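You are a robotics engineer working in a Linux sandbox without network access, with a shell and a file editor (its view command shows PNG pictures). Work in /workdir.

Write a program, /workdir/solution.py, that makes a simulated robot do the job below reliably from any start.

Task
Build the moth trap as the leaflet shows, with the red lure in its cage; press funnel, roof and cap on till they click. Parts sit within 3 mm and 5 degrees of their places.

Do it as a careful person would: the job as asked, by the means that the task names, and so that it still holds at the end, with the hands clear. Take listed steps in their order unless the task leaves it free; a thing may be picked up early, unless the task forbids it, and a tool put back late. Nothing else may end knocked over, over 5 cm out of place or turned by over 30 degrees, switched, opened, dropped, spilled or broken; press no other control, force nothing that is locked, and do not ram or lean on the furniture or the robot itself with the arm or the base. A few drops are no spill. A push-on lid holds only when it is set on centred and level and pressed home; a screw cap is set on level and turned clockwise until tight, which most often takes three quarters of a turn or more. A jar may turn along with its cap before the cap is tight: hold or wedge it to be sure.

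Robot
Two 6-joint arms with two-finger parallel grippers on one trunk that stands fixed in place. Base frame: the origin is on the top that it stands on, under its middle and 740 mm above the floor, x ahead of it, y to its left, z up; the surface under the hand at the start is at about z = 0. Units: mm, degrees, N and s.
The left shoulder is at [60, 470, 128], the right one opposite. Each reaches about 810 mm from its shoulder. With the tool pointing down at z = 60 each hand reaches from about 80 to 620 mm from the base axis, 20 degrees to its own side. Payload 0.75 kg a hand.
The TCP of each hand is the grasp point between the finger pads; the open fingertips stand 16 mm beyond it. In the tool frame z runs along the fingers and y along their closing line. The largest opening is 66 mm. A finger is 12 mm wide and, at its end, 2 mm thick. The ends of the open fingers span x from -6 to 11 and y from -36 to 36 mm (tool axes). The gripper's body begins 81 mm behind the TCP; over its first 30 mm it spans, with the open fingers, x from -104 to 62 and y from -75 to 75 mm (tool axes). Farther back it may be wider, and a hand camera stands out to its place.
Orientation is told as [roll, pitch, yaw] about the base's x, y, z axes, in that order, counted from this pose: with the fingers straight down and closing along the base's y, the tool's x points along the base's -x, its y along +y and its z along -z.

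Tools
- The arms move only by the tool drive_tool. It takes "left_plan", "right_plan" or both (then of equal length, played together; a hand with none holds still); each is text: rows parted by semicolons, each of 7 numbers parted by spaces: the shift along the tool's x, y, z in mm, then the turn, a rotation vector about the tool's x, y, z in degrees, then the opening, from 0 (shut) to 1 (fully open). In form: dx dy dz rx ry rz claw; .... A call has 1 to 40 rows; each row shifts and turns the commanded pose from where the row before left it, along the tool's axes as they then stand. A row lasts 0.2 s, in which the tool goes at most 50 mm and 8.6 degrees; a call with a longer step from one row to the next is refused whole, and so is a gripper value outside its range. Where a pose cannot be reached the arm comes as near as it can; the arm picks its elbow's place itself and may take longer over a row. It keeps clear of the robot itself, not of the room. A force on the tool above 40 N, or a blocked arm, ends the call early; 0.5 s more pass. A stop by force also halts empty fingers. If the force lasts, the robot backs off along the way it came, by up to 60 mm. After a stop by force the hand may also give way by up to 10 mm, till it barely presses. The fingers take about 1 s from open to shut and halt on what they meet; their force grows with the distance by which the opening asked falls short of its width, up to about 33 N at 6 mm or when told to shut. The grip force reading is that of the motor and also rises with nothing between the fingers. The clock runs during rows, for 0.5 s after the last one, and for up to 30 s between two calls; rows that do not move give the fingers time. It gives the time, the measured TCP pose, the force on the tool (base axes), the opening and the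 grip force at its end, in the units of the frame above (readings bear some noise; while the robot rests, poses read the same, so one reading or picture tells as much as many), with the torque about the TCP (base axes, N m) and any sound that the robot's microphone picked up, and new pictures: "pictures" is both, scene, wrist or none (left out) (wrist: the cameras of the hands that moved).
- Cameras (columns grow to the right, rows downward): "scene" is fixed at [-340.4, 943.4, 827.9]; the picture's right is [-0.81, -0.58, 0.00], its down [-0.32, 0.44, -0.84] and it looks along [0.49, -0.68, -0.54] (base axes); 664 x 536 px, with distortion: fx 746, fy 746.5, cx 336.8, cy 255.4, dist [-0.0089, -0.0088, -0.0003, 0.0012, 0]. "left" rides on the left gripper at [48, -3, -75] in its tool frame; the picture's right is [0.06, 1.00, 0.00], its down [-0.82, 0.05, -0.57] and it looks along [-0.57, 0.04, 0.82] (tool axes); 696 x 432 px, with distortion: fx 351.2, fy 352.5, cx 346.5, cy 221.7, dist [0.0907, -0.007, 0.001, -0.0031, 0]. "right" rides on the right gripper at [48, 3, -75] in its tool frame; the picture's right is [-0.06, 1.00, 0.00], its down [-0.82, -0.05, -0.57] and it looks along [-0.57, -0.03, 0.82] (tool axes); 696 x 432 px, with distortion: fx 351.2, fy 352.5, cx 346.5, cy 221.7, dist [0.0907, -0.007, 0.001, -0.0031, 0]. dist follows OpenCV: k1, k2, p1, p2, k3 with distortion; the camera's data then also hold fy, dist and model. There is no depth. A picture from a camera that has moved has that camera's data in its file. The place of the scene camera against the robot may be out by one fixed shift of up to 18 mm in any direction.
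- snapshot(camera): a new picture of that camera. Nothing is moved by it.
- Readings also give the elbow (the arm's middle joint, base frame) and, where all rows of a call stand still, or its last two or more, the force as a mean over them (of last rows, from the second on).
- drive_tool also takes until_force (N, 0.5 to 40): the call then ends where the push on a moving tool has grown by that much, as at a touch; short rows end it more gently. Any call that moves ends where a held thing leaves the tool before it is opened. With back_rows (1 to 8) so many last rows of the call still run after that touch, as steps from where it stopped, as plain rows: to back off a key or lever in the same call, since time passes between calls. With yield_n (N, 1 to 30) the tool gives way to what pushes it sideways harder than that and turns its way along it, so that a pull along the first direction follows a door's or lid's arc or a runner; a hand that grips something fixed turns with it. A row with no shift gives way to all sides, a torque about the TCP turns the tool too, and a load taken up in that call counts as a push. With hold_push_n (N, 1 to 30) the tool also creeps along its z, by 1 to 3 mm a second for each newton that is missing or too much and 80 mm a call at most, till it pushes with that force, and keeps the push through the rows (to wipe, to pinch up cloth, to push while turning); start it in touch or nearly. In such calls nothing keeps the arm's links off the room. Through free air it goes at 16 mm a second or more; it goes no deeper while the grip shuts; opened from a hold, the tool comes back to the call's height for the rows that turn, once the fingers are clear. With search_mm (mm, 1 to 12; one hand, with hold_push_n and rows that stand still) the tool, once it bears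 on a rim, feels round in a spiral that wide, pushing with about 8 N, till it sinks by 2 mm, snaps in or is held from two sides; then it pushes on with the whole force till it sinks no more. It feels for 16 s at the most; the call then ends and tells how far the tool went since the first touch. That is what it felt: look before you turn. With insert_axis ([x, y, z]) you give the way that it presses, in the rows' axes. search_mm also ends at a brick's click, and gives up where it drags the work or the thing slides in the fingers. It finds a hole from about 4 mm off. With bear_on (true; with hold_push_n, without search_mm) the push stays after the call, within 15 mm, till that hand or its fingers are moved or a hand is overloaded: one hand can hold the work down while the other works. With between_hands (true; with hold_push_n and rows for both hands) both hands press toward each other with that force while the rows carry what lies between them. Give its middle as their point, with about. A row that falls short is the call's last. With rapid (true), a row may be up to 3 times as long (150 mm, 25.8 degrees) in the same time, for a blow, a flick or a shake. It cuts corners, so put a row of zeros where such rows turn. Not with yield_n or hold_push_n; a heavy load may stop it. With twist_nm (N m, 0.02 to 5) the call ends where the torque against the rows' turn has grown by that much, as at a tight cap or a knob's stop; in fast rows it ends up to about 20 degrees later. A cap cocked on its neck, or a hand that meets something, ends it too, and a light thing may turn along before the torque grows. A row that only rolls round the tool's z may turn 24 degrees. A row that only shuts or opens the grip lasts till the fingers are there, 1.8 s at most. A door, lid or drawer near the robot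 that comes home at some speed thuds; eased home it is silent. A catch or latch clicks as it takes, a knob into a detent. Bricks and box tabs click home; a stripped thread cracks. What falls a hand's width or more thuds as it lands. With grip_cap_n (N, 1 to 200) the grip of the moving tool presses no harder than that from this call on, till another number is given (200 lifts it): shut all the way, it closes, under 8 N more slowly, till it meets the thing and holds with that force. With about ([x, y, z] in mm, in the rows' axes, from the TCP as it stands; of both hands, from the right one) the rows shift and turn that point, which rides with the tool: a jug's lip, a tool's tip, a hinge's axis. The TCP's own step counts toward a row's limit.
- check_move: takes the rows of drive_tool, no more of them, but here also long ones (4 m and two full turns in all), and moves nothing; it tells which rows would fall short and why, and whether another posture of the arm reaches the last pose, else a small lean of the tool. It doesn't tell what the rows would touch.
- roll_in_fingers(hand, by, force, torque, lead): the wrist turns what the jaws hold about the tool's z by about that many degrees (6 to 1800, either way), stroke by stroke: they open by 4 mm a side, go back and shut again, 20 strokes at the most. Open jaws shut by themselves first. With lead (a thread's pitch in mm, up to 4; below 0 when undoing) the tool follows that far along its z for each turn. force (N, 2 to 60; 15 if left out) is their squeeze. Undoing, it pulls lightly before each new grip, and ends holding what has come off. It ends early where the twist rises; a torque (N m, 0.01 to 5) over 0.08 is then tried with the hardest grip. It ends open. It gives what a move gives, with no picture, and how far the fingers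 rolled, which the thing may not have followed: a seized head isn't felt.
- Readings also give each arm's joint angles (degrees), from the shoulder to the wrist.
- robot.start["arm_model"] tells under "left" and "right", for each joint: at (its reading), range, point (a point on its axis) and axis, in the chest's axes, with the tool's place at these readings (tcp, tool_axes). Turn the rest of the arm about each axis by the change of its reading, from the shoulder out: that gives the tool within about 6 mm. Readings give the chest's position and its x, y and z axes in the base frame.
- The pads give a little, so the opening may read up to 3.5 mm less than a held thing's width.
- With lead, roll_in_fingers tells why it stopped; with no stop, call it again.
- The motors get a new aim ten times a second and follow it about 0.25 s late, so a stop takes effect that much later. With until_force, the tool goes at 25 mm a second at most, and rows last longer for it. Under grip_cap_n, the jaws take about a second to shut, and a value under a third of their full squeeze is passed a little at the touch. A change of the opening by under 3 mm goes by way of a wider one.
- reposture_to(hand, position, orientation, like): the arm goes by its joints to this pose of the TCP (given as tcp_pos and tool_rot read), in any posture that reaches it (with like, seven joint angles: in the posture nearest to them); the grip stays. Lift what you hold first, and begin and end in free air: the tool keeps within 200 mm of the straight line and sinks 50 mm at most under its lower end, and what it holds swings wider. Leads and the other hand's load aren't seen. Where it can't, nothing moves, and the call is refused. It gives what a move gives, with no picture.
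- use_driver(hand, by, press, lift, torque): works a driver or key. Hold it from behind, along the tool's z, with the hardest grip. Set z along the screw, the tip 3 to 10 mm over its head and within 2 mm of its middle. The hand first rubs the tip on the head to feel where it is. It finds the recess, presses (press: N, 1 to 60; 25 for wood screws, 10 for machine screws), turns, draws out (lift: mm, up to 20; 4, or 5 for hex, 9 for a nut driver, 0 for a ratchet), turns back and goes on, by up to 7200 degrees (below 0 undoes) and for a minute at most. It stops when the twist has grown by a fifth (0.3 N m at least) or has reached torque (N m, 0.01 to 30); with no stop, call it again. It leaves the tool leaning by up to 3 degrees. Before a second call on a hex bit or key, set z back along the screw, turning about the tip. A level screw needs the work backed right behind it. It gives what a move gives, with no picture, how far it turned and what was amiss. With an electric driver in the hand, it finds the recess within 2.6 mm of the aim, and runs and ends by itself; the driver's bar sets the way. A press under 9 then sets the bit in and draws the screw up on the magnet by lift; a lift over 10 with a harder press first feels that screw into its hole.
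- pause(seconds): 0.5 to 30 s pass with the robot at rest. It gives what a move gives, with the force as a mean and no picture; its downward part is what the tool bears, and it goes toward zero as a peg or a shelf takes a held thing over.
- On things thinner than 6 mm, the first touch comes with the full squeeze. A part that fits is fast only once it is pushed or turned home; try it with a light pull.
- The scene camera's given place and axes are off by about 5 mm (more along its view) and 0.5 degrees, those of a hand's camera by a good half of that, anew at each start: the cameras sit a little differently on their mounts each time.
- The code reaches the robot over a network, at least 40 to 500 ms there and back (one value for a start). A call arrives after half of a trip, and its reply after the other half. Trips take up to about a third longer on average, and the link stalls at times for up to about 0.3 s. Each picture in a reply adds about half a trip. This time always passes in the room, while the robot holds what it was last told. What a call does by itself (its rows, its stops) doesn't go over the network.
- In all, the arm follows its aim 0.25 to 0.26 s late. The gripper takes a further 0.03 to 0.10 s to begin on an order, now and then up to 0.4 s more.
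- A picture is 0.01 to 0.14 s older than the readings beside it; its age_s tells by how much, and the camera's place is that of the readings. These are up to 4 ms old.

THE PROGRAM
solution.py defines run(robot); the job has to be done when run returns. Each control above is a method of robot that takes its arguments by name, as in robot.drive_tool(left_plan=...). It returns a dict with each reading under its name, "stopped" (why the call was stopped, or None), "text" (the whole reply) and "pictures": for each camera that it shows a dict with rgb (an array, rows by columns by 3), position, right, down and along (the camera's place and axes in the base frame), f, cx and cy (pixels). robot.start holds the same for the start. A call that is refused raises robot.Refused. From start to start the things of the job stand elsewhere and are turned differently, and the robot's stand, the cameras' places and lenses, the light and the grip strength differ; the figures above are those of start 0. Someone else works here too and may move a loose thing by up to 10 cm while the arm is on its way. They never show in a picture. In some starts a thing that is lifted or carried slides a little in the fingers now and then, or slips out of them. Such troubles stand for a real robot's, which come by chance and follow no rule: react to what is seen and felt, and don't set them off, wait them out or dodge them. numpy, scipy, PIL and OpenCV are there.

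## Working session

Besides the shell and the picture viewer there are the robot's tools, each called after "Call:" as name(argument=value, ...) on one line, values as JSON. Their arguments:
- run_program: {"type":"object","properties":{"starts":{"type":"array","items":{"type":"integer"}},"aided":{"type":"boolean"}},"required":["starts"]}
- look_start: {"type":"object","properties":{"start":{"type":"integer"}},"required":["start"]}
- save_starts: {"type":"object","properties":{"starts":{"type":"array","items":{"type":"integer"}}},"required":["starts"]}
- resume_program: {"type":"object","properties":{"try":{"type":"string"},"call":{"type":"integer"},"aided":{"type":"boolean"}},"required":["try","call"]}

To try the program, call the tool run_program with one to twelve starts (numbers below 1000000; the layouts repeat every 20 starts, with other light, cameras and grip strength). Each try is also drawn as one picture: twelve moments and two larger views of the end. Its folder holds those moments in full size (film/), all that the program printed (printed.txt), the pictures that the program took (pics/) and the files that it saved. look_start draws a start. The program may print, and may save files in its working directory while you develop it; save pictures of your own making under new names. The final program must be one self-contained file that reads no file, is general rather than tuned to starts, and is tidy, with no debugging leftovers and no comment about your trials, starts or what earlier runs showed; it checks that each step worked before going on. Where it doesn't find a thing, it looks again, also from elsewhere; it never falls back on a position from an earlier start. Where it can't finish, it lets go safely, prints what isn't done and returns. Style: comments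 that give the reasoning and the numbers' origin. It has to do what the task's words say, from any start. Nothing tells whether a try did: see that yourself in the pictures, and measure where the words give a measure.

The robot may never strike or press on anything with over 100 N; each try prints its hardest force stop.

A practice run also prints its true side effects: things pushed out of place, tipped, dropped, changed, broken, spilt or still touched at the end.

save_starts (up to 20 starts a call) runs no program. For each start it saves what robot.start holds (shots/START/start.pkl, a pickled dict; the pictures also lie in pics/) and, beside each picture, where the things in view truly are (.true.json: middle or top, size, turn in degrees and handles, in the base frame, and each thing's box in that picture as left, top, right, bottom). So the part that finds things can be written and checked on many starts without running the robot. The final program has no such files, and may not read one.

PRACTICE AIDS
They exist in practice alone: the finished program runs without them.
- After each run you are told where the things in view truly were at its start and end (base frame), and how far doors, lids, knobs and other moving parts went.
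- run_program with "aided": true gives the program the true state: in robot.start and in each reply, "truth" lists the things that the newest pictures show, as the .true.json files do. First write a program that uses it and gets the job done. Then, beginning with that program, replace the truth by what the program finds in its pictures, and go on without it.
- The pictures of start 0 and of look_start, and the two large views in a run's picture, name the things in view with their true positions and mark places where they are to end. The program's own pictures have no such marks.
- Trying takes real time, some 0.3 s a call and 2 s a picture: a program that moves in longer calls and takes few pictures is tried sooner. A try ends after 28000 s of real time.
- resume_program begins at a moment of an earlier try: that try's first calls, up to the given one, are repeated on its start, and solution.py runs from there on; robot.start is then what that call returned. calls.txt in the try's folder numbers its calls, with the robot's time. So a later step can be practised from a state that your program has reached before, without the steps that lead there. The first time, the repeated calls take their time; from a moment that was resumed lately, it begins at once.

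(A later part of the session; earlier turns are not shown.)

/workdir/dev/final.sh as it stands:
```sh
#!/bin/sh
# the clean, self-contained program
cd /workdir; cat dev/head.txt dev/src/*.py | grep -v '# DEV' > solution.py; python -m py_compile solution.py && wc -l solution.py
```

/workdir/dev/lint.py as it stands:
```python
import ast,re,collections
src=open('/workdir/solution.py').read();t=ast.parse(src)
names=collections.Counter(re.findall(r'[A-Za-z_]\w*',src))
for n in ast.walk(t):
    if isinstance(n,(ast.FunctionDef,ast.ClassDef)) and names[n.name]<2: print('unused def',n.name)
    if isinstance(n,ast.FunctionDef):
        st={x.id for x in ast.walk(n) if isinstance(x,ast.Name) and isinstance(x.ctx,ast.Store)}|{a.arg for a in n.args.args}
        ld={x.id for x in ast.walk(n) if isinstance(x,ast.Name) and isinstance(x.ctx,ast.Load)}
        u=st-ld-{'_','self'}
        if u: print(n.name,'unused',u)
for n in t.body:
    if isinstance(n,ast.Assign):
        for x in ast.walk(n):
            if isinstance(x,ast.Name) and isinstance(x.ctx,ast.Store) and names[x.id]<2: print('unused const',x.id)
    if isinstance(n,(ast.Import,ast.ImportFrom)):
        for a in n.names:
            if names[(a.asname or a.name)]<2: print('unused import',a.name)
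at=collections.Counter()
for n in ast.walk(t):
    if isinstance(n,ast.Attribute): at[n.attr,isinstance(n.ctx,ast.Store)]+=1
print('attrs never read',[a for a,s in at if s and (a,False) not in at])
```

View /workdir/runs/053_start101/film.png

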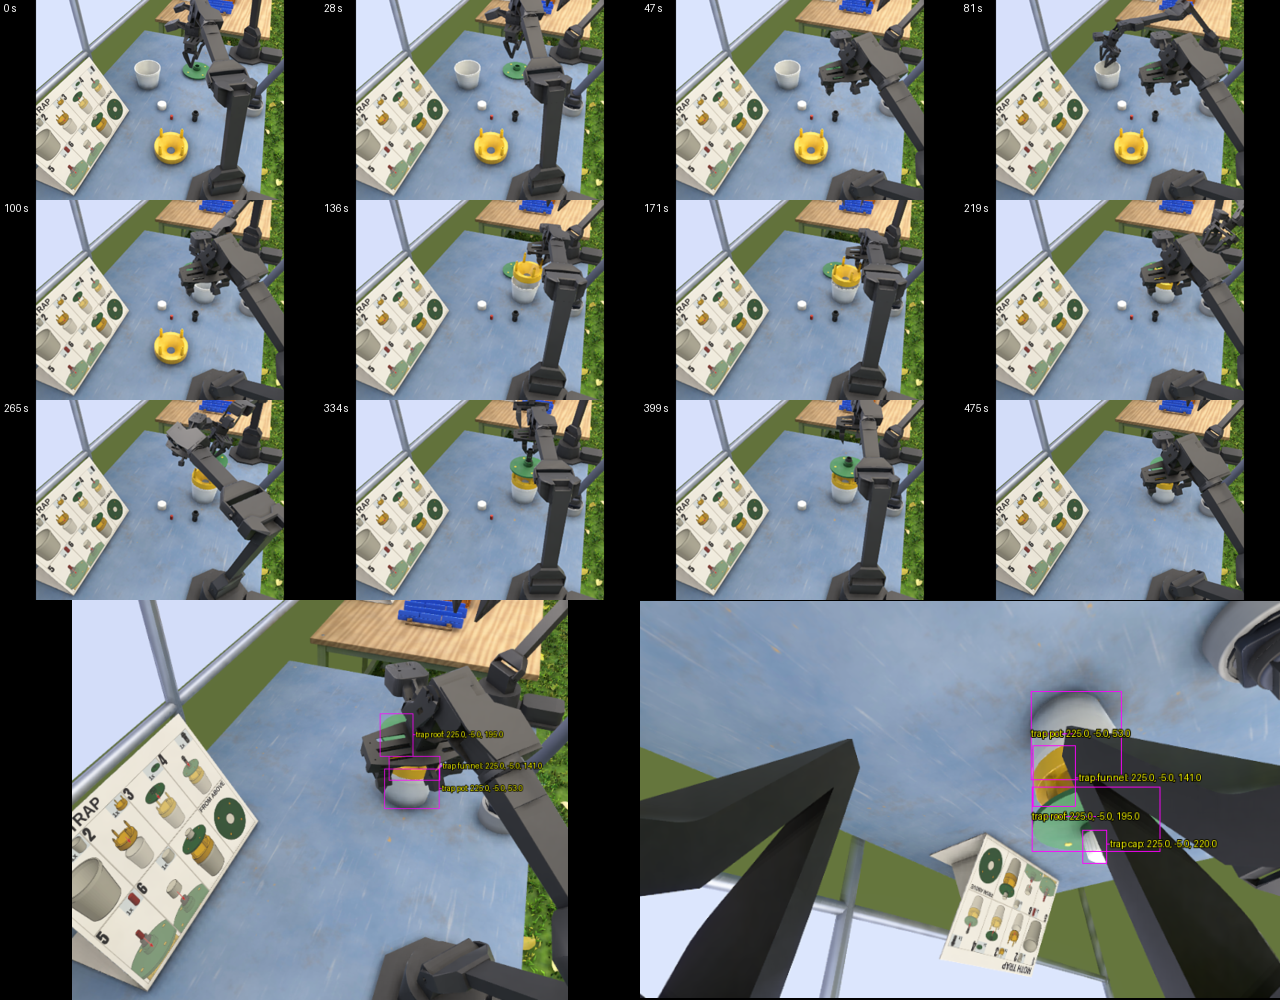

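```bash
cd /workdir; cat dev/src/a_base.py
```

```text
from collections import namedtuple
from itertools import chain, islice

import cv2
import numpy as np
from scipy.spatial.distance import cdist

SIDES = ("left", "right")
X_AXIS, Y_AXIS, UP = np.eye(3)
ORIGIN = np.eye(4)


# ----------------------------------------------------------------------------
# Poses: 4 x 4 matrices, in mm; angles in degrees
# ----------------------------------------------------------------------------

def rot(vector):
    return cv2.Rodrigues(np.radians(np.asarray(vector, float)))[0]


def rotvec(matrix):
    return np.degrees(cv2.Rodrigues(np.ascontiguousarray(matrix))[0].ravel())


def pose(position=(0, 0, 0), turn=ORIGIN[:3, :3]):
    result = ORIGIN.copy()
    result[:3, :3], result[:3, 3] = turn, position
    return result


def inv(frame):
    return pose(-frame[:3, :3].T @ frame[:3, 3], frame[:3, :3].T)


def apply(frame, points):
    return np.asarray(points, float) @ frame[:3, :3].T + frame[:3, 3]


def nudged(frame, step):
    """The frame shifted by step[:3] and turned by step[3:] about its own origin (outer axes)."""
    return pose(frame[:3, 3] + step[:3], rot(step[3:]) @ frame[:3, :3])


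def between(start, end):
    """The step for which nudged(start, step) is end."""
    return np.r_[end[:3, 3] - start[:3, 3], rotvec(end[:3, :3] @ start[:3, :3].T)]


def raised(frame, height):
    return pose(frame[:3, 3] + height * UP, frame[:3, :3])


def spread_of(shift, lean, turn):
    return np.array([shift, shift, shift, lean, lean, turn], float)


def pivoted(spread, lever):
    """The covariance of a pose that shifts by these spreads and turns about a point, lever away."""
    modes = np.diag(spread)
    modes[3:, :3] = np.cross(np.radians(modes[3:, 3:]), lever)
    return modes.T @ modes


def norm(vector):
    return float(np.sqrt(np.dot(vector, vector)))


def wrap(angle, period=360):
    return (angle + period / 2) % period - period / 2


def bearing(vector):
    return float(np.degrees(np.arctan2(vector[1], vector[0])))


def outward(angle):
    return rot(angle * UP)[:, 0]


def tilt(frame):
    return float(np.degrees(np.arccos(np.clip(frame[2, 2], -1, 1))))


def ring(radius, height, count, phase=0.0):
    angle = np.radians(phase) + np.arange(count) * 2 * np.pi / count
    return np.c_[radius * np.cos(angle), radius * np.sin(angle), np.full(count, float(height))]


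def grid(*axes):
    return np.stack(np.meshgrid(*axes, indexing="ij"), -1).reshape(-1, len(axes)).astype(float)


# ----------------------------------------------------------------------------
# The parts. All are turned shapes; the figures are measured from close
# pictures, with z = 0 at the foot of the upright part.
# ----------------------------------------------------------------------------

TABLE, WHITE, YELLOW, GREEN, RED, BLACK, OTHER = range(7)


class Solid:
    """An outline of (radius, z, sharp) corners, spun about an upright axis.

    It runs outward along the underside, up the outside and back over the top.
    Corners marked sharp show as crisp circles in a picture.
    """

    def __init__(self, colour, outline, at=(0, 0, 0)):
        self.colour, self.at = colour, np.array(at, float)
        self.r, self.z, self.sharp = np.array(outline, float).T
        dr, self.dz = np.diff(self.r), np.diff(self.z)
        # The light comes from above: faces that look up are bright, those in a hole are dark.
        self.shade = (-dr - 0.3 * (self.dz < 0) * abs(self.dz)) / np.hypot(dr, self.dz)
        self.dz = np.where(self.dz == 0, 1e-3, self.dz)
        self.slope = dr / self.dz

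    def hit(self, eye, rays):
        """Where along each ray the solid is first met, and the shade of that face."""
        eye = eye - self.at
        a0, a1 = self.r[:-1] + self.slope * (eye[2] - self.z[:-1]), self.slope * rays[:, 2:]
        a = (rays[:, :2] ** 2).sum(1)[:, None] - a1 ** 2
        b = (rays[:, :2] @ eye[:2])[:, None] - a0 * a1
        with np.errstate(all="ignore"):
            root = np.sqrt(b * b - a * (eye[:2] @ eye[:2] - a0 ** 2))
            t = np.stack([(-b - root) / a, (-b + root) / a])
            along = (eye[2] + t * rays[:, 2:] - self.z[:-1]) / self.dz
            t = np.where((along >= 0) & (along <= 1) & (t > 0), t, np.inf).min(0)
        return t.min(1), self.shade[t.argmin(1)]

    def distance(self, points):
        """From the surface; below zero inside."""
        points = points - self.at
        r, z = np.hypot(points[:, :1], points[:, 1:2]) - self.r[:-1], points[:, 2:] - self.z[:-1]
        dr = np.diff(self.r)
        along = np.clip((r * dr + z * self.dz) / (dr ** 2 + self.dz ** 2), 0, 1)
        crossings = ((z / self.dz >= 0) & (z / self.dz < 1) & (r < self.slope * z)).sum(1)
        return np.hypot(r - along * dr, z - along * self.dz).min(1) * (1 - 2 * (crossings % 2))

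    def edges(self, eye, spacing):
        """Points and tangents of the sharp circles and of the side contours seen from eye."""
        points, tangents = [np.zeros((0, 3))], [np.zeros((0, 3))]
        for r, z in zip(self.r[self.sharp > 0], self.z[self.sharp > 0]):
            unit = ring(1, 0, int(np.clip(2 * np.pi * r / spacing, 12, 160)))
            points.append(r * unit + z * UP)
            tangents.append(np.cross(UP, unit))
        eye = eye - self.at
        for r, z, dz, slope in zip(self.r, self.z, self.dz, self.slope):
            cosine = (r + slope * (eye[2] - z)) / max(norm(eye[:2]), 1e-6)
            if dz > 4 and abs(cosine) < 0.97:
                rise = np.linspace(0, dz, int(np.clip(dz / spacing, 2, 30)) + 2)[1:-1, None]
                for sign in (-1, 1):
                    unit = outward(bearing(eye) + sign * np.degrees(np.arccos(cosine)))
                    points.append((r + slope * rise) * unit + (z + rise) * UP)
                    tangents.append(np.tile(slope * unit + UP, (len(rise), 1)))
        return np.vstack(points) + self.at, np.vstack(tangents)


class Shape:
    def __init__(self, *solids):
        self.solids, self.colour = solids, solids[0].colour
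        self.radius = solids[0].r.max()
        self.height = max(solid.z.max() for solid in solids)
        self.middle = self.height / 2 * UP
        self.hull = np.vstack([ring(r, z, int(6 + r / 4)) + solid.at for solid in solids
                               for r, z in zip(solid.r, solid.z) if r > 0])
        body = np.vstack([ring(r, z, 10) for r, z in zip(solids[0].r, solids[0].z) if r > 0.6 * self.radius])
        self.core = body.mean(0) + 0.8 * (body - body.mean(0))      # well inside any outline
        # On its side it lies so that its middle is lowest.
        self.rest_tilts = 0, min(range(80, 91), key=lambda angle: apply(
            self.grounded(rot(angle * Y_AXIS)), self.middle)[2]), 180

    def grounded(self, turn, spot=(0, 0)):
        """The pose with this turn in which it touches the table, its middle over the spot."""
        solid = self.solids[0]
        lowest = min((solid.z * turn[2, 2] - solid.r * norm(turn[2, :2])).min(), (self.hull @ turn[2]).min())
        return pose([*(spot[:2] - (turn @ self.middle)[:2]), -lowest], turn)

    def rests(self, tilts, bearings, floor=0.0):
        """Poses at these tilts, toward so many bearings, on a floor of that height."""
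        return [raised(self.grounded(rot(turn * UP) @ rot(angle * Y_AXIS)), floor) for angle in tilts
                for turn in np.arange(bearings if angle % 180 else 1) * 360 / bearings]

    def settled(self, place):
        """The pose in which it comes to rest from about this one: standing, lying or upside down."""
        change = min((angle - tilt(place) for angle in self.rest_tilts), key=abs)
        turn = rot(change * outward(bearing(place[:3, 2]) + 90)) @ place[:3, :3]
        return self.grounded(turn, apply(place, self.middle))

    def reversed(self, place):
        """The pose with its ends swapped."""
        return place @ pose(self.height * UP, rot(180 * Y_AXIS))

    def distance(self, balls):
        """Of the nearest ball. Beyond 25 mm the enclosing cylinder stands in for the shape."""
        beyond = np.maximum(np.c_[np.hypot(balls[:, 0], balls[:, 1]) - self.radius,
                                  abs(balls[:, 2] - self.height / 2) - self.height / 2], 0)
        away = np.hypot(*beyond.T) - balls[:, 3]
        near = balls[away < 25]
        if not len(near):
            return away.min()
        return min(25, *[(solid.distance(near[:, :3]) - near[:, 3]).min() for solid in self.solids])


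POST_CIRCLE = 57.0
POSTS = ring(POST_CIRCLE, 0, 4, 45)
SHAPES = {
    "pot": Shape(Solid(WHITE, [(0, 0, 0), (51.8, 0, 1), (63.5, 93, 0), (65.1, 93, 1), (65.1, 105, 1),
                               (60.7, 105, 1), (49, 3, 0), (0, 3, 0)])),
    "funnel": Shape(Solid(YELLOW, [(16, 0, 0), (58.4, 0, 1), (58.4, 8, 0), (65, 8, 1), (65, 35.5, 1),
                                   (51, 35.5, 1), (16, 0.9, 1), (16, 0, 0)]),
                    *[Solid(YELLOW, [(6, 35.5, 0), (6, 78, 1), (3.2, 78, 0), (3.2, 85, 0),
                                     (2, 86.8, 1), (0, 87.5, 0)], at) for at in POSTS]),
    "roof": Shape(Solid(GREEN, [(12.1, 5.6, 0), (78, 5.6, 1), (78, 12.6, 1), (21, 19.6, 1), (21, 31.7, 1),
                                (15.8, 31.7, 0), (15.8, 40, 1), (12.1, 40, 1), (12.1, 5.6, 0)]),
                  *[Solid(YELLOW, [(4.8, 15.5, 0), (4.8, 16.3, 1), (0, 16.4, 0)], at) for at in POSTS],
                  *[Solid(GREEN, [(0, 0, 0), (7, 0, 0), (7, 5.6, 0)], at) for at in POSTS]),
    "cap": Shape(Solid(WHITE, [(0, 23, 0), (17.3, 23, 0), (17.3, 0, 1), (20.9, 0, 1), (20.9, 25.5, 1),
                               (0, 25.5, 0)])),
    "cage": Shape(Solid(BLACK, [(0, 0, 0), (9.4, 0, 1), (11.4, 2, 1), (11.4, 40, 0), (15.5, 40, 1),
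                                (15.5, 42, 1), (11.4, 42, 0), (11.4, 53, 1), (9.4, 53, 1), (9.4, 2, 0), (0, 2, 0)])),
    "lure": Shape(Solid(RED, [(0, 0, 0), (6.45, 0, 1), (6.45, 21.2, 1), (0, 21.2, 0)])),
}
SMALL = ("cage", "lure", "cap")     # these fit between the fingers in any pose
MARKED = ("funnel", "roof")         # these have posts or dots, so their turn shows and matters
ON_TABLE = np.array([1, 1, 0.002, 0.002, 0.002, 1])     # there a part can only slide and turn


# ----------------------------------------------------------------------------
# The robot. Link lengths and joint ranges are those of robot.start["arm_model"].
# ----------------------------------------------------------------------------

SHOULDER = {"left": np.array([60, 470, 128.0]), "right": np.array([60, -470, 128.0])}
SENSE = {"left": -1, "right": 1}            # the arms' turning joints count in mirrored senses
UPPER_ARM, FOREARM, HAND = np.array([60, 0, 300.0]), 300.0, 200.0
JOINT_RANGE = np.array([[-175, -104, 2, -175, -105, -175], [175, 70, 178, 175, 126, 175]])
FINGERS_DOWN = np.diag([-1.0, 1, -1])
OPENING = 66.0
TIP = np.array([2.5, 0, 16.0])              # middle of the fingertips, tool frame


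def tool_pose(position, heading, lean=0.0):
    """Fingers closing level, leaning from straight down toward the heading; the camera is behind."""
    return pose(position, rot(heading * UP) @ rot(-lean * Y_AXIS) @ FINGERS_DOWN)


def forward(side, joints, stretch=(0, 0)):
    """Elbow, wrist and tool pose at these joint angles."""
    sense = SENSE[side]
    turn = rot(sense * joints[0] * UP) @ rot(joints[1] * Y_AXIS)
    elbow = SHOULDER[side] + turn @ (UPPER_ARM + stretch[0] * UP)
    turn = turn @ rot(joints[2] * Y_AXIS)
    wrist = elbow + (FOREARM + stretch[1]) * turn[:, 2]
    turn = turn @ rot(sense * joints[3] * UP) @ rot(joints[4] * Y_AXIS) @ rot(sense * joints[5] * UP)
    return elbow, wrist, pose(wrist + HAND * turn[:, 2], turn)


def inverse(side, tool):
    """Joint angles for a tool pose (elbow up, wrist bent down), or None beyond the reach."""
    reach = tool[:3, 3] - HAND * tool[:3, 2] - SHOULDER[side]
    upper, span = norm(UPPER_ARM), norm(reach)
    if not 100 < span < upper + FOREARM:
        return None
    waist = bearing(reach)
    kink = np.degrees(np.arctan2(UPPER_ARM[0], UPPER_ARM[2]))
    bend = np.degrees(np.arccos((span ** 2 - upper ** 2 - FOREARM ** 2) / (2 * upper * FOREARM)))
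    lift = np.degrees(np.arccos((span ** 2 + upper ** 2 - FOREARM ** 2) / (2 * upper * span)))
    shoulder = np.degrees(np.arctan2(norm(reach[:2]), reach[2])) - lift - kink
    rest = (rot(waist * UP) @ rot((shoulder + bend + kink) * Y_AXIS)).T @ tool[:3, :3]
    return np.array([SENSE[side] * waist, shoulder, bend + kink, SENSE[side] * bearing(rest[:, 2]),
                     tilt(rest), SENSE[side] * bearing([-rest[2, 0], rest[2, 1]])])


def rod(start, end, radius):
    """A row of balls (x, y, z, radius) that fills a capsule."""
    count = int(norm(np.subtract(end, start)) / radius) + 2
    return np.c_[np.linspace(start, end, count), np.full(count, float(radius))]


def moved(frame, balls):
    return np.c_[apply(frame, balls[:, :3]), balls[:, 3]]


# The gripper's body is the box given for it, and the wrist behind that.
GRIPPER_BODY = np.vstack([
    np.c_[grid(np.linspace(-89, 47, 7), np.linspace(-60, 60, 6), [-96, -125]), np.full(84, 16.0)],
    rod([0, 0, -140], [0, 0, -200], 45)])
# The mast between the arms leans back from its foot; each arm stands on a wide plate.
MAST = np.vstack([rod([0, 0, 10], [0, 0, 50], 55), rod([0, 0, 70], [-130, 0, 560], 28)])
ARM_FEET = {side: np.vstack([np.c_[ring(75, 0, 12) + at * [1, 1, 0], np.full(12, 32.0)],
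                             rod(at * [1, 1, 0.2], at, 65)]) for side, at in SHOULDER.items()}


def finger_balls():
    """One finger, with its pad at y = 0. It is a wedge, 2 mm thick and 11 mm wide at its tip."""
    balls = []
    for back in (2, 7, 14, 24, 37, 53, 72):
        half_thick, half_wide = min(1 + 0.19 * back, 13), 5.5 + 0.3 * back
        balls += [(TIP[0] + x, half_thick, TIP[2] - back, 1.2 * half_thick)
                  for x in np.linspace(-1, 1, 3) * (half_wide - half_thick)]
    return np.array(balls)


FINGER = finger_balls()


def hand_balls(gap):
    """Fingers and body, tool frame."""
    return np.vstack([FINGER + gap / 2 * np.eye(4)[1], (FINGER + gap / 2 * np.eye(4)[1]) * [1, -1, 1, 1],
                      GRIPPER_BODY])


def arm_balls(side, joints, tool, gap):
    """Hand, forearm and upper arm."""
    elbow, wrist, _ = forward(side, joints)
    return [moved(tool, hand_balls(gap)), rod(wrist, elbow, 38), rod(elbow, SHOULDER[side], 42)]


# The leaflet is a sheet of 420 by 300 mm that leans back by 28 degrees from the front edge of its
# foot. Its frame stands in the middle of that edge, with x pointing back.
LEAFLET_HALF_WIDTH, LEAFLET_TOP, LEAFLET_DEPTH = 210.0, np.array([141, 0, 265.0]), 193.0
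LEAFLET_DOUBT = 6.0     # it is measured more coarsely than the parts
LEAFLET_BALLS = np.vstack([rod(along * reach - 200 * Y_AXIS, along * reach + 200 * Y_AXIS, 22)
                           for reach in (LEAFLET_TOP, LEAFLET_DEPTH * X_AXIS)
                           for along in np.linspace(0.06, 0.97, 10)])


def leaflet_distance(points):
    """From the wedge that the sheet and its foot fill, in the leaflet's frame."""
    face = points @ np.cross(LEAFLET_TOP, Y_AXIS) / norm(LEAFLET_TOP)
    beyond = np.c_[np.maximum(face, points[:, 2] - LEAFLET_TOP[2]),
                   abs(points[:, 1]) - LEAFLET_HALF_WIDTH, points[:, 0] - LEAFLET_DEPTH]
    return np.linalg.norm(np.maximum(beyond, 0), axis=1) + np.minimum(beyond.max(1), 0)
```

```bash
cd /workdir; cat dev/src/e_plan.py
```

```text
# ----------------------------------------------------------------------------
# How the parts are held and where they go
# ----------------------------------------------------------------------------

# The spot that the pads pinch: its distance from the part's axis, its height and the part's width there;
# and how far the fingertips reach past it. The pot is taken by its rim, the funnel by a post, the roof
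# by its boss and the cage by its collar.
Hold = namedtuple("Hold", "radius height width depth")
HOLDS = {"pot": Hold(63, 98, 4.4, 10), "funnel": Hold(POST_CIRCLE, 58, 12, 10), "roof": Hold(0, 26.5, 42, 5),
         "cage": Hold(0, 41, 31, 11), "lure": Hold(0, 18, 13, 5), "cap": Hold(0, 17, 42, 9)}

# In the leaflet's order: what a part sits on and how high; how far above that it enters its tight fit;
# and how far above that it is let go, as the fingers can't follow. Parts that click go all the way.
Seat = namedtuple("Seat", "base height entry release")
SEATS = {"funnel": Seat("pot", 97, 8, 0), "roof": Seat("funnel", 78, 9.5, 0),
         "cage": Seat("roof", 0, 40, 16), "lure": Seat("cage", 2, 51, 46), "cap": Seat("roof", 32, 10, 0)}

# The parts that click, the weakest catch first: the most force to use, twice what it should take or more,
# and a spot (distance from the axis, height) on which fingertips can press the fitted part.
Catch = namedtuple("Catch", "force radius height")
CATCHES = {"funnel": Catch(18, 56, 35.5), "roof": Catch(22, 40, 17.3), "cap": Catch(26, 0, 25.5)}
HOVER = 30.0        # the height over a part or its entry from which the hand comes straight down
RELEASE = 14.0      # by how much the fingers open to let go

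Grasp = namedtuple("Grasp", "cost side tool opening")


def awkwardness(side, tool):
    """Zero for a hand that leans away from its shoulder by 20 degrees, which suits both the table
    and the top of the trap; it grows with a turned wrist and a stretched elbow."""
    joints = inverse(side, tool)
    if not within_range(joints, 4):
        return np.inf
    easy = tool_pose(tool[:3, 3], radial(side, tool[:3, 3]), 20)
    turn = rotvec(easy[:3, :3].T @ tool[:3, :3])
    return norm(turn * [1 / 15, 1 / 12, 1 / 40]) + max(50 - joints[2], 0) / 10


def tightness(clearance, least, ample):
    return np.inf if clearance < least else 4 * max(ample - clearance, 0) / (ample - least)


def grips(name, place):
    """Tool poses that hold the part. The gripper's body clears the table at leans of -40 to 50 degrees."""
    hold, toppled = HOLDS[name], name in SMALL and tilt(place) > 45
    pad = TIP - hold.depth * UP
    turns = bearing(place[:3, 2]) + np.array([0, 180]) if toppled and tilt(place) < 135 else np.arange(0, 360, 15)
    for turn, lean in grid(turns, np.arange(-10 if tilt(place) < 10 else -40, 51, 10)):
        tool = tool_pose([0, 0, 0], turn, lean)
        if not toppled:
            tool = pose(turn=place[:3, :3]) @ tool
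        # Rim and posts are pinched from inside and outside, so that the pads bear the overhang.
        for angle in (turn + 90, turn - 90) if hold.radius else (0,):
            if name == "funnel":
                if abs(wrap(angle - 45, 90)) > 30:
                    continue
                angle -= wrap(angle - 45, 90)
            tool[:3, 3] = apply(place, hold.radius * outward(angle) + hold.height * UP) - tool[:3, :3] @ pad
            lowest = (apply(tool, FINGER[:, :3])[:, 2] - FINGER[:, 3]).min()
            yield raised(tool, max(1 - lowest, 0))


def best_grasp(world, name, places, afterward):
    """The best way to take a part, or None; afterward(side, tool) is the cost of what follows."""
    def repeats(side, tool):    # a grasp is needed again only if it has failed, so others gain on it
        return sum(norm(between(earlier, tool)) < 20 for earlier in world.grasps[side])

    options = sorted(((awkwardness(side, tool) + 2 * repeats(side, tool), side, tool)
                      for tool in grips(name, places[name]) for side in SIDES), key=lambda option: option[0])
    rest = {other: place for other, place in places.items() if other != name}
    rooms = {side: Room(world, side, rest, alone=True) for side in SIDES}
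    best, later = Grasp(20, None, None, 0), {}
    for cost, side, tool in options:
        if cost > best.cost:
            break
        # Grasps that differ only by a turn about the part's axis lead on alike, but for the roof.
        held = inv(tool) @ places[name]
        kind = (side, *np.round(held[:3, 2:].ravel(), 1), round(held[1, 0], 2) * (name == "roof"))
        for opening in sorted({OPENING, min(HOLDS[name].width + 18, OPENING)}, reverse=True):
            total = cost + (opening < OPENING) + later.get(kind, 0)
            free = np.inf
            for height in (0, HOVER, 2 * HOVER):
                if total + tightness(free, 3, 18) < best.cost:
                    # The table's height is known best: 3 mm over it do as well as 18 from the rest.
                    free = min(free, rooms[side].clearance(raised(tool, height), opening, floor=-15))
            total += tightness(free, 3, 18)
            way_in = (inv(places[name]) @ raised(tool, height) for height in (0, 12, 25, 45))
            if total < best.cost and all(SHAPES[name].distance(moved(at, hand_balls(opening))) > 0.5 for at in way_in):
                if kind not in later:
                    later[kind] = afterward(side, tool)
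                    total += later[kind]
                if total < best.cost:
                    best = Grasp(total, side, tool, opening)
    return best if best.side else None


def best_turn_at(room, name, goal, held, heights, four_ways=False):
    """Cost and turn about the goal's axis with which the hand best brings a part there.

    held is the part's pose in the tool frame; the hand must be free at both heights over the goal.
    """
    options = []
    # One of the free turns lays the fingers' closing line along the goal's y, which is level.
    for turn in range(0, 360, 90) if four_ways else np.arange(90, 450, 15) - bearing(held[1, :3]):
        tools = [raised(goal @ pose(turn=rot(turn * UP)), height) @ inv(held) for height in heights]
        options.append((max(awkwardness(room.side, tool) for tool in tools), turn, tools))
    best, width = (np.inf, None), HOLDS[name].width
    for cost, turn, (low, high) in sorted(options, key=lambda option: option[0]):
        if cost >= best[0]:
            break
        cost += tightness(room.clearance(high, width), 5, 15) + tightness(
            min(room.clearance(low, gap, floor=-2) for gap in (width, width + RELEASE)), 0.5, 3)
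        if cost < best[0]:
            best = cost, turn
    return best


def seating(world, side, name, places, held):
    """Cost and turn for putting a held part in its seat. The roof fits in four turns only."""
    seat = SEATS[name]
    room = Room(world, side, {other: place for other, place in places.items() if other != name}, alone=True)
    return best_turn_at(room, name, places[seat.base] @ pose(seat.height * UP), held,
                        (seat.release, seat.entry + HOVER), name == "roof")


def plan_fitting(world, name, places):
    """The best grasp with which a part can go straight into its seat, or None."""
    return best_grasp(world, name, places, lambda side, tool: seating(
        world, side, name, places, inv(tool) @ places[name])[0])


def plan_push(world, name):
    """Side and tool pose with which shut fingers bear on a fitted part, or None.

    They point toward its axis, so leaning they also reach under the roof.
    """
    catch, options = CATCHES[name], []
    for side in SIDES:
        room = Room(world, side, alone=True)
        for heading, lean in grid(range(0, 360, 10), range(0, 71, 10)):
            tool = tool_pose([0, 0, 0], heading, lean)
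            spot = apply(world.place(name), catch.height * UP) - catch.radius * outward(heading)
            tool = pose(spot - apply(tool, TIP + 4 * X_AXIS * (lean > 0))) @ tool     # the tips' lower corner
            if awkwardness(side, tool) < 10:
                free = min(room.clearance(at, 0) for at in (raised(tool, 8), backed_off(tool)))
                options.append((awkwardness(side, tool) + tightness(free, 4, 10), side, tool))
    cost, side, tool = min(options, key=lambda option: option[0], default=(np.inf, None, None))
    return (side, tool) if cost < np.inf else None


def backed_off(tool):
    return raised(tool, 8) @ pose(-50 * UP)


def cost_of_rest(world, names, places):
    """Of fitting these parts one after the other, with the trap growing where it stands."""
    places, total = dict(places), 0
    for name in names:
        grasp = plan_fitting(world, name, places)
        if grasp is None:
            return np.inf
        places[name] = places[SEATS[name].base] @ pose(SEATS[name].height * UP)
        # Near the end of its reach of 810 mm, the other hand gets no close view of the seat.
        total += grasp.cost + max(norm(places[name][:3, 3] - SHOULDER[other_side(grasp.side)]) - 760, 0) / 40
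    return total


def elbow_room(world, spot, radius, places):
    """How far a disc on the table stands from the other things."""
    room = Room(world, SIDES[0], {}, alone=True)
    fixed = room.distance(np.array([[*spot, 0, radius]]), floor=-np.inf)
    return min([fixed] + [norm(apply(place, SHAPES[name].middle)[:2] - spot) - radius - SHAPES[name].radius
                          for name, place in places.items()])
```

```bash
cd /workdir; sh dev/final.sh; python dev/lint.py; grep -n "DEV\|truth\|open(\|pickle\|import " solution.py; grep -n "print(" solution.py; awk 'length>120' solution.py | wc -l; grep -n -i "start [0-9]\|trial\|earlier run\|practice" solution.py; cp solution.py dev/solution_final_1.py; md5sum solution.py
```

```text
2252 solution.py
unused def run
attrs never read []
13:from collections import namedtuple
14:from itertools import chain, islice
16:import cv2
17:import numpy as np
18:from scipy.spatial.distance import cdist
1852:                print(f"The fingers missed the {name}.")
2074:            print(f"The {name} did not go in.")
2233:                print(f"Giving up: {trouble}.")
2236:                print(f"Trouble: {trouble}.")
2244:            print(f"Not done: {', '.join(self.to_fit)} not fitted.")
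2246:            print("Not done: a catch has opened and does not take again.")
2248:            print("The trap is built.")
0
7f34a167734d41188917d8472e2dbd58  solution.py
```

View /workdir/start0/pics/000_scene.png

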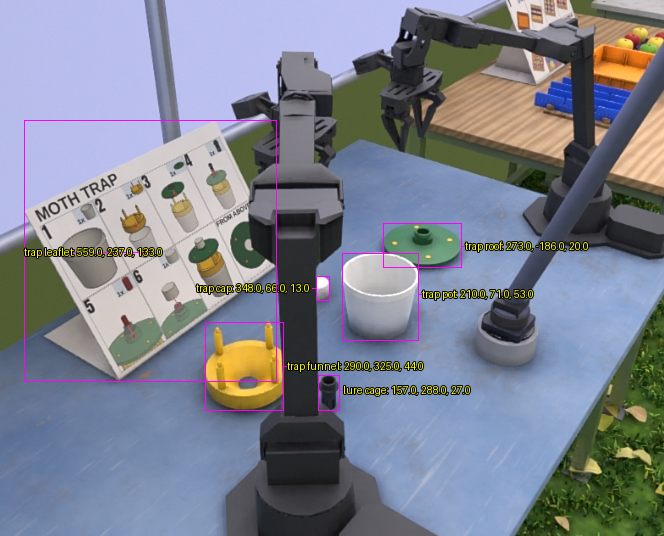

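Call:
run_program(starts=[1002,1003,1004,1005,1006,1007,1008,1009,1010,1011,1012,1013])

```text
start 1002: the program ran to its end; ended at 467 s after 212 calls; force stops 0; side effects: none; picture: runs/054_start1002/film.png
truly, at the start (base frame, mm): trap pot middle [421.0, 93.0, 53.0], turned 33.0 degrees; lure cage middle [413.0, -72.0, 27.0], turned -41.0 degrees; moth lure middle [296.0, 67.0, 11.0], turned 29.0 degrees; trap funnel middle [327.0, 374.0, 44.0], turned 115.0 degrees; trap roof middle [199.0, -170.0, 20.0], turned -24.0 degrees; trap cap middle [232.0, 114.0, 13.0], turned 112.0 degrees; trap leaflet middle [633.0, 366.0, 133.0], turned -92.0 degrees
truly, at the end (base frame, mm): trap pot middle [419.0, 94.0, 53.0], turned 32.0 degrees; trap funnel middle [419.0, 94.0, 141.0], turned 101.0 degrees; trap roof middle [419.0, 94.0, 195.0], turned 11.0 degrees; trap cap middle [419.0, 94.0, 220.0], turned 119.0 degrees
The trap is built.

start 1003: the program ran to its end; ended at 480 s after 244 calls; force stops 0; side effects: none; picture: runs/054_start1003/film.png
truly, at the start (base frame, mm): trap pot middle [103.0, 143.0, 53.0], turned -11.0 degrees; lure cage middle [377.0, 104.0, 27.0], turned 26.0 degrees; moth lure middle [351.0, -56.0, 11.0], turned -100.0 degrees; trap funnel middle [323.0, 358.0, 44.0], turned -77.0 degrees; trap roof middle [393.0, -280.0, 20.0], turned 132.0 degrees; trap cap middle [278.0, 2.0, 13.0], turned -3.0 degrees; trap leaflet middle [598.0, 362.0, 133.0], turned -92.0 degrees
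truly, at the end (base frame, mm): trap pot middle [104.0, 143.0, 53.0], turned -13.0 degrees; trap funnel middle [104.0, 143.0, 141.0], turned -133.0 degrees; trap roof middle [104.0, 143.0, 195.0], turned -133.0 degrees; trap cap middle [104.0, 143.0, 220.0], turned -103.0 degrees
Trouble: the cage slipped out of the fingers.
Trouble: the cap slipped out of the fingers.
The trap is built.

start 1004: the program ran to its end; ended at 451 s after 201 calls; force stops 0; side effects: none; picture: runs/054_start1004/film.png
truly, at the start (base frame, mm): trap pot middle [159.0, 134.0, 53.0], turned 8.0 degrees; lure cage middle [221.0, -49.0, 27.0], turned -54.0 degrees; moth lure middle [376.0, 37.0, 11.0], turned -32.0 degrees; trap funnel middle [237.0, 340.0, 44.0], turned 120.0 degrees; trap roof middle [309.0, -203.0, 20.0], turned 144.0 degrees; trap cap middle [309.0, 171.0, 13.0], turned -166.0 degrees; trap leaflet middle [551.0, 349.0, 133.0], turned -88.0 degrees
truly, at the end (base frame, mm): trap pot middle [158.0, 134.0, 53.0], turned 8.0 degrees; trap funnel middle [158.0, 134.0, 141.0], turned 79.0 degrees; trap roof middle [158.0, 134.0, 195.0], turned 169.0 degrees; trap cap middle [158.0, 134.0, 220.0], turned 120.0 degrees; trap leaflet middle [551.0, 349.0, 133.0], turned -88.0 degrees
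The trap is built.

start 1005: the program ran to its end; ended at 548 s after 252 calls; force stops 0; side effects: none; picture: runs/054_start1005/film.png
truly, at the start (base frame, mm): trap pot middle [194.0, 127.0, 53.0], turned 70.0 degrees; lure cage middle [432.0, -29.0, 27.0], turned -79.0 degrees; moth lure middle [314.0, 143.0, 11.0], turned 113.0 degrees; trap funnel middle [258.0, 355.0, 44.0], turned 166.0 degrees; trap roof middle [321.0, -245.0, 20.0], turned 94.0 degrees; trap cap middle [73.0, -84.0, 13.0], turned 130.0 degrees; trap leaflet middle [513.0, 324.0, 133.0], turned -96.0 degrees
truly, at the end (base frame, mm): trap pot middle [255.0, -2.0, 53.0], turned 67.0 degrees; trap funnel middle [255.0, -2.0, 141.0], turned 125.0 degrees; trap roof middle [255.0, -2.0, 195.0], turned 125.0 degrees; trap cap middle [255.0, -2.0, 220.0], turned 78.0 degrees; trap leaflet middle [513.0, 324.0, 133.0], turned -96.0 degrees
Trouble: the funnel slipped out of the fingers.
The trap is built.

start 1006: the program ran to its end; ended at 445 s after 201 calls; force stops 0; side effects: none; picture: runs/054_start1006/film.png
truly, at the start (base frame, mm): trap pot middle [349.0, 143.0, 53.0], turned -110.0 degrees; lure cage middle [198.0, 143.0, 27.0], turned 45.0 degrees; moth lure middle [16.0, 117.0, 11.0], turned 51.0 degrees; trap funnel middle [271.0, 391.0, 44.0], turned 127.0 degrees; trap roof middle [259.0, -247.0, 20.0], turned -27.0 degrees; trap cap middle [205.0, -32.0, 13.0], turned -6.0 degrees; trap leaflet middle [567.0, 374.0, 133.0], turned -90.0 degrees
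truly, at the end (base frame, mm): trap pot middle [350.0, 144.0, 53.0], turned -111.0 degrees; trap funnel middle [350.0, 144.0, 141.0], turned 88.0 degrees; trap roof middle [350.0, 144.0, 195.0], turned -2.0 degrees; trap cap middle [350.0, 144.0, 220.0], turned 27.0 degrees
The trap is built.

start 1007: the program ran to its end; ended at 471 s after 211 calls; force stops 0; side effects: none; picture: runs/054_start1007/film.png
truly, at the start (base frame, mm): trap pot middle [345.0, 126.0, 53.0], turned 100.0 degrees; lure cage middle [281.0, -82.0, 27.0], turned -41.0 degrees; moth lure middle [173.0, 120.0, 11.0], turned -80.0 degrees; trap funnel middle [376.0, 349.0, 44.0], turned -114.0 degrees; trap roof middle [428.0, -105.0, 20.0], turned -129.0 degrees; trap cap middle [490.0, 113.0, 13.0], turned 178.0 degrees; trap leaflet middle [624.0, 420.0, 133.0], turned -88.0 degrees
truly, at the end (base frame, mm): trap pot middle [345.0, 127.0, 53.0], turned 100.0 degrees; trap funnel middle [345.0, 127.0, 141.0], turned -156.0 degrees; trap roof middle [345.0, 127.0, 195.0], turned -156.0 degrees; trap cap middle [345.0, 127.0, 220.0], turned 139.0 degrees
Trouble: the cap slipped out of the fingers.
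The trap is built.

start 1008: the program ran to its end; ended at 438 s after 209 calls; force stops 0; side effects: none; picture: runs/054_start1008/film.png
truly, at the start (base frame, mm): trap pot middle [157.0, 47.0, 53.0], turned 106.0 degrees; lure cage middle [111.0, -193.0, 27.0], turned 136.0 degrees; moth lure middle [386.0, 93.0, 11.0], turned -18.0 degrees; trap funnel middle [219.0, 245.0, 44.0], turned -69.0 degrees; trap roof middle [303.0, -225.0, 20.0], turned -103.0 degrees; trap cap middle [286.0, 22.0, 13.0], turned 99.0 degrees; trap leaflet middle [546.0, 188.0, 133.0], turned -86.0 degrees
truly, at the end (base frame, mm): trap pot middle [155.0, 44.0, 53.0], turned 105.0 degrees; trap funnel middle [155.0, 44.0, 141.0], turned -106.0 degrees; trap roof middle [155.0, 44.0, 195.0], turned -106.0 degrees; trap cap middle [155.0, 44.0, 220.0], turned 22.0 degrees
The trap is built.

start 1009: the program ran to its end; ended at 497 s after 239 calls; force stops 0; side effects: none; picture: runs/054_start1009/film.png
truly, at the start (base frame, mm): trap pot middle [405.0, 82.0, 53.0], turned -109.0 degrees; lure cage middle [175.0, -187.0, 27.0], turned 36.0 degrees; moth lure middle [272.0, 33.0, 11.0], turned -96.0 degrees; trap funnel middle [297.0, 339.0, 44.0], turned 2.0 degrees; trap roof middle [466.0, -220.0, 20.0], turned -77.0 degrees; trap cap middle [379.0, -47.0, 13.0], turned 101.0 degrees; trap leaflet middle [609.0, 316.0, 133.0], turned -88.0 degrees
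truly, at the end (base frame, mm): trap pot middle [160.0, 22.0, 53.0], turned -124.0 degrees; trap funnel middle [160.0, 22.0, 141.0], turned -40.0 degrees; trap roof middle [160.0, 22.0, 195.0], turned -40.0 degrees; trap cap middle [160.0, 22.0, 220.0], turned 117.0 degrees
The trap is built.

start 1010: the program ran to its end; ended at 1301 s after 433 calls; force stops 3, the hardest at 48 N; side effects: none; picture: runs/054_start1010/film.png
truly, at the start (base frame, mm): trap pot middle [193.0, 132.0, 53.0], turned 84.0 degrees; lure cage middle [143.0, 7.0, 27.0], turned -148.0 degrees; moth lure middle [151.0, 232.0, 11.0], turned 0.0 degrees; trap funnel middle [3.0, 261.0, 44.0], turned -100.0 degrees; trap roof middle [125.0, -169.0, 20.0], turned -124.0 degrees; trap cap middle [316.0, 92.0, 13.0], turned -30.0 degrees; trap leaflet middle [453.0, 400.0, 133.0], turned -88.0 degrees
truly, at the end (base frame, mm): trap pot middle [275.0, -185.0, 53.0], turned 77.0 degrees; trap funnel middle [275.0, -185.0, 141.0], turned 12.0 degrees; trap roof middle [275.0, -185.0, 195.0], turned -168.0 degrees; trap cap middle [276.0, -186.0, 221.0], turned 0.0 degrees; trap leaflet middle [453.0, 400.0, 133.0], turned -88.0 degrees
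The cap did not go in.
Giving up: the pot is nowhere to be seen.
Trouble: the right arm was stopped (stopped in row 18 (right hand): the force on the tool passed its limit at 42 N (the readings are from after the stop); the commanded pose is now the measured one).
Trouble: the right arm was stopped (stopped in row 6 (right hand): the force on the tool passed its limit at 42 N (the readings are from after the stop); the commanded pose is now the measured one).
Trouble: the right arm was stopped (stopped in row 6 (right hand): the force on the tool passed its limit at 48 N (the readings are from after the stop); the commanded pose is now the measured one).
Not done: cap not fitted.
Not done: a catch has opened and does not take again.

start 1011: the program ran to its end; ended at 429 s after 203 calls; force stops 0; side effects: none; picture: runs/054_start1011/film.png
truly, at the start (base frame, mm): trap pot middle [204.0, 45.0, 53.0], turned 180.0 degrees; lure cage middle [287.0, -85.0, 27.0], turned -91.0 degrees; moth lure middle [162.0, 188.0, 11.0], turned -169.0 degrees; trap funnel middle [175.0, 284.0, 44.0], turned 85.0 degrees; trap roof middle [161.0, -214.0, 20.0], turned -166.0 degrees; trap cap middle [403.0, 11.0, 13.0], turned -79.0 degrees; trap leaflet middle [550.0, 287.0, 133.0], turned -92.0 degrees
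truly, at the end (base frame, mm): trap pot middle [203.0, 44.0, 53.0], turned 179.0 degrees; trap funnel middle [203.0, 44.0, 141.0], turned 88.0 degrees; trap roof middle [203.0, 44.0, 195.0], turned 178.0 degrees; trap cap middle [203.0, 44.0, 220.0], turned -64.0 degrees; trap leaflet middle [550.0, 287.0, 133.0], turned -92.0 degrees
The trap is built.

start 1012: the program ran to its end; ended at 439 s after 238 calls; force stops 0; side effects: none; picture: runs/054_start1012/film.png
truly, at the start (base frame, mm): trap pot middle [368.0, 396.0, 53.0], turned -60.0 degrees; lure cage middle [265.0, 201.0, 27.0], turned 148.0 degrees; moth lure middle [275.0, -13.0, 11.0], turned 49.0 degrees; trap funnel middle [81.0, 248.0, 44.0], turned 109.0 degrees; trap roof middle [484.0, -55.0, 20.0], turned 123.0 degrees; trap cap middle [180.0, 106.0, 13.0], turned 174.0 degrees; trap leaflet middle [600.0, 392.0, 133.0], turned -91.0 degrees
truly, at the end (base frame, mm): trap pot middle [158.0, -23.0, 53.0], turned -119.0 degrees; lure cage middle [158.0, -24.0, 202.0], turned 126.0 degrees; trap funnel middle [158.0, -23.0, 141.0], turned 126.0 degrees; trap roof middle [158.0, -23.0, 195.0], turned 126.0 degrees; trap cap middle [158.0, -23.0, 220.0], turned 175.0 degrees
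The trap is built.

start 1013: the program ran to its end; ended at 420 s after 227 calls; force stops 0; side effects: none; picture: runs/054_start1013/film.png
truly, at the start (base frame, mm): trap pot middle [318.0, -2.0, 53.0], turned 59.0 degrees; lure cage middle [133.0, 53.0, 27.0], turned -138.0 degrees; moth lure middle [109.0, -44.0, 11.0], turned 82.0 degrees; trap funnel middle [-53.0, 182.0, 44.0], turned 8.0 degrees; trap roof middle [38.0, -181.0, 20.0], turned -118.0 degrees; trap cap middle [225.0, -242.0, 13.0], turned 33.0 degrees; trap leaflet middle [329.0, 378.0, 133.0], turned -93.0 degrees
truly, at the end (base frame, mm): trap pot middle [314.0, -4.0, 53.0], turned 59.0 degrees; trap funnel middle [314.0, -4.0, 141.0], turned 52.0 degrees; trap roof middle [314.0, -4.0, 195.0], turned -128.0 degrees; trap cap middle [314.0, -4.0, 220.0], turned 53.0 degrees; trap leaflet middle [329.0, 378.0, 133.0], turned -93.0 degrees
Trouble: the funnel slipped out of the fingers.
The trap is built.
```

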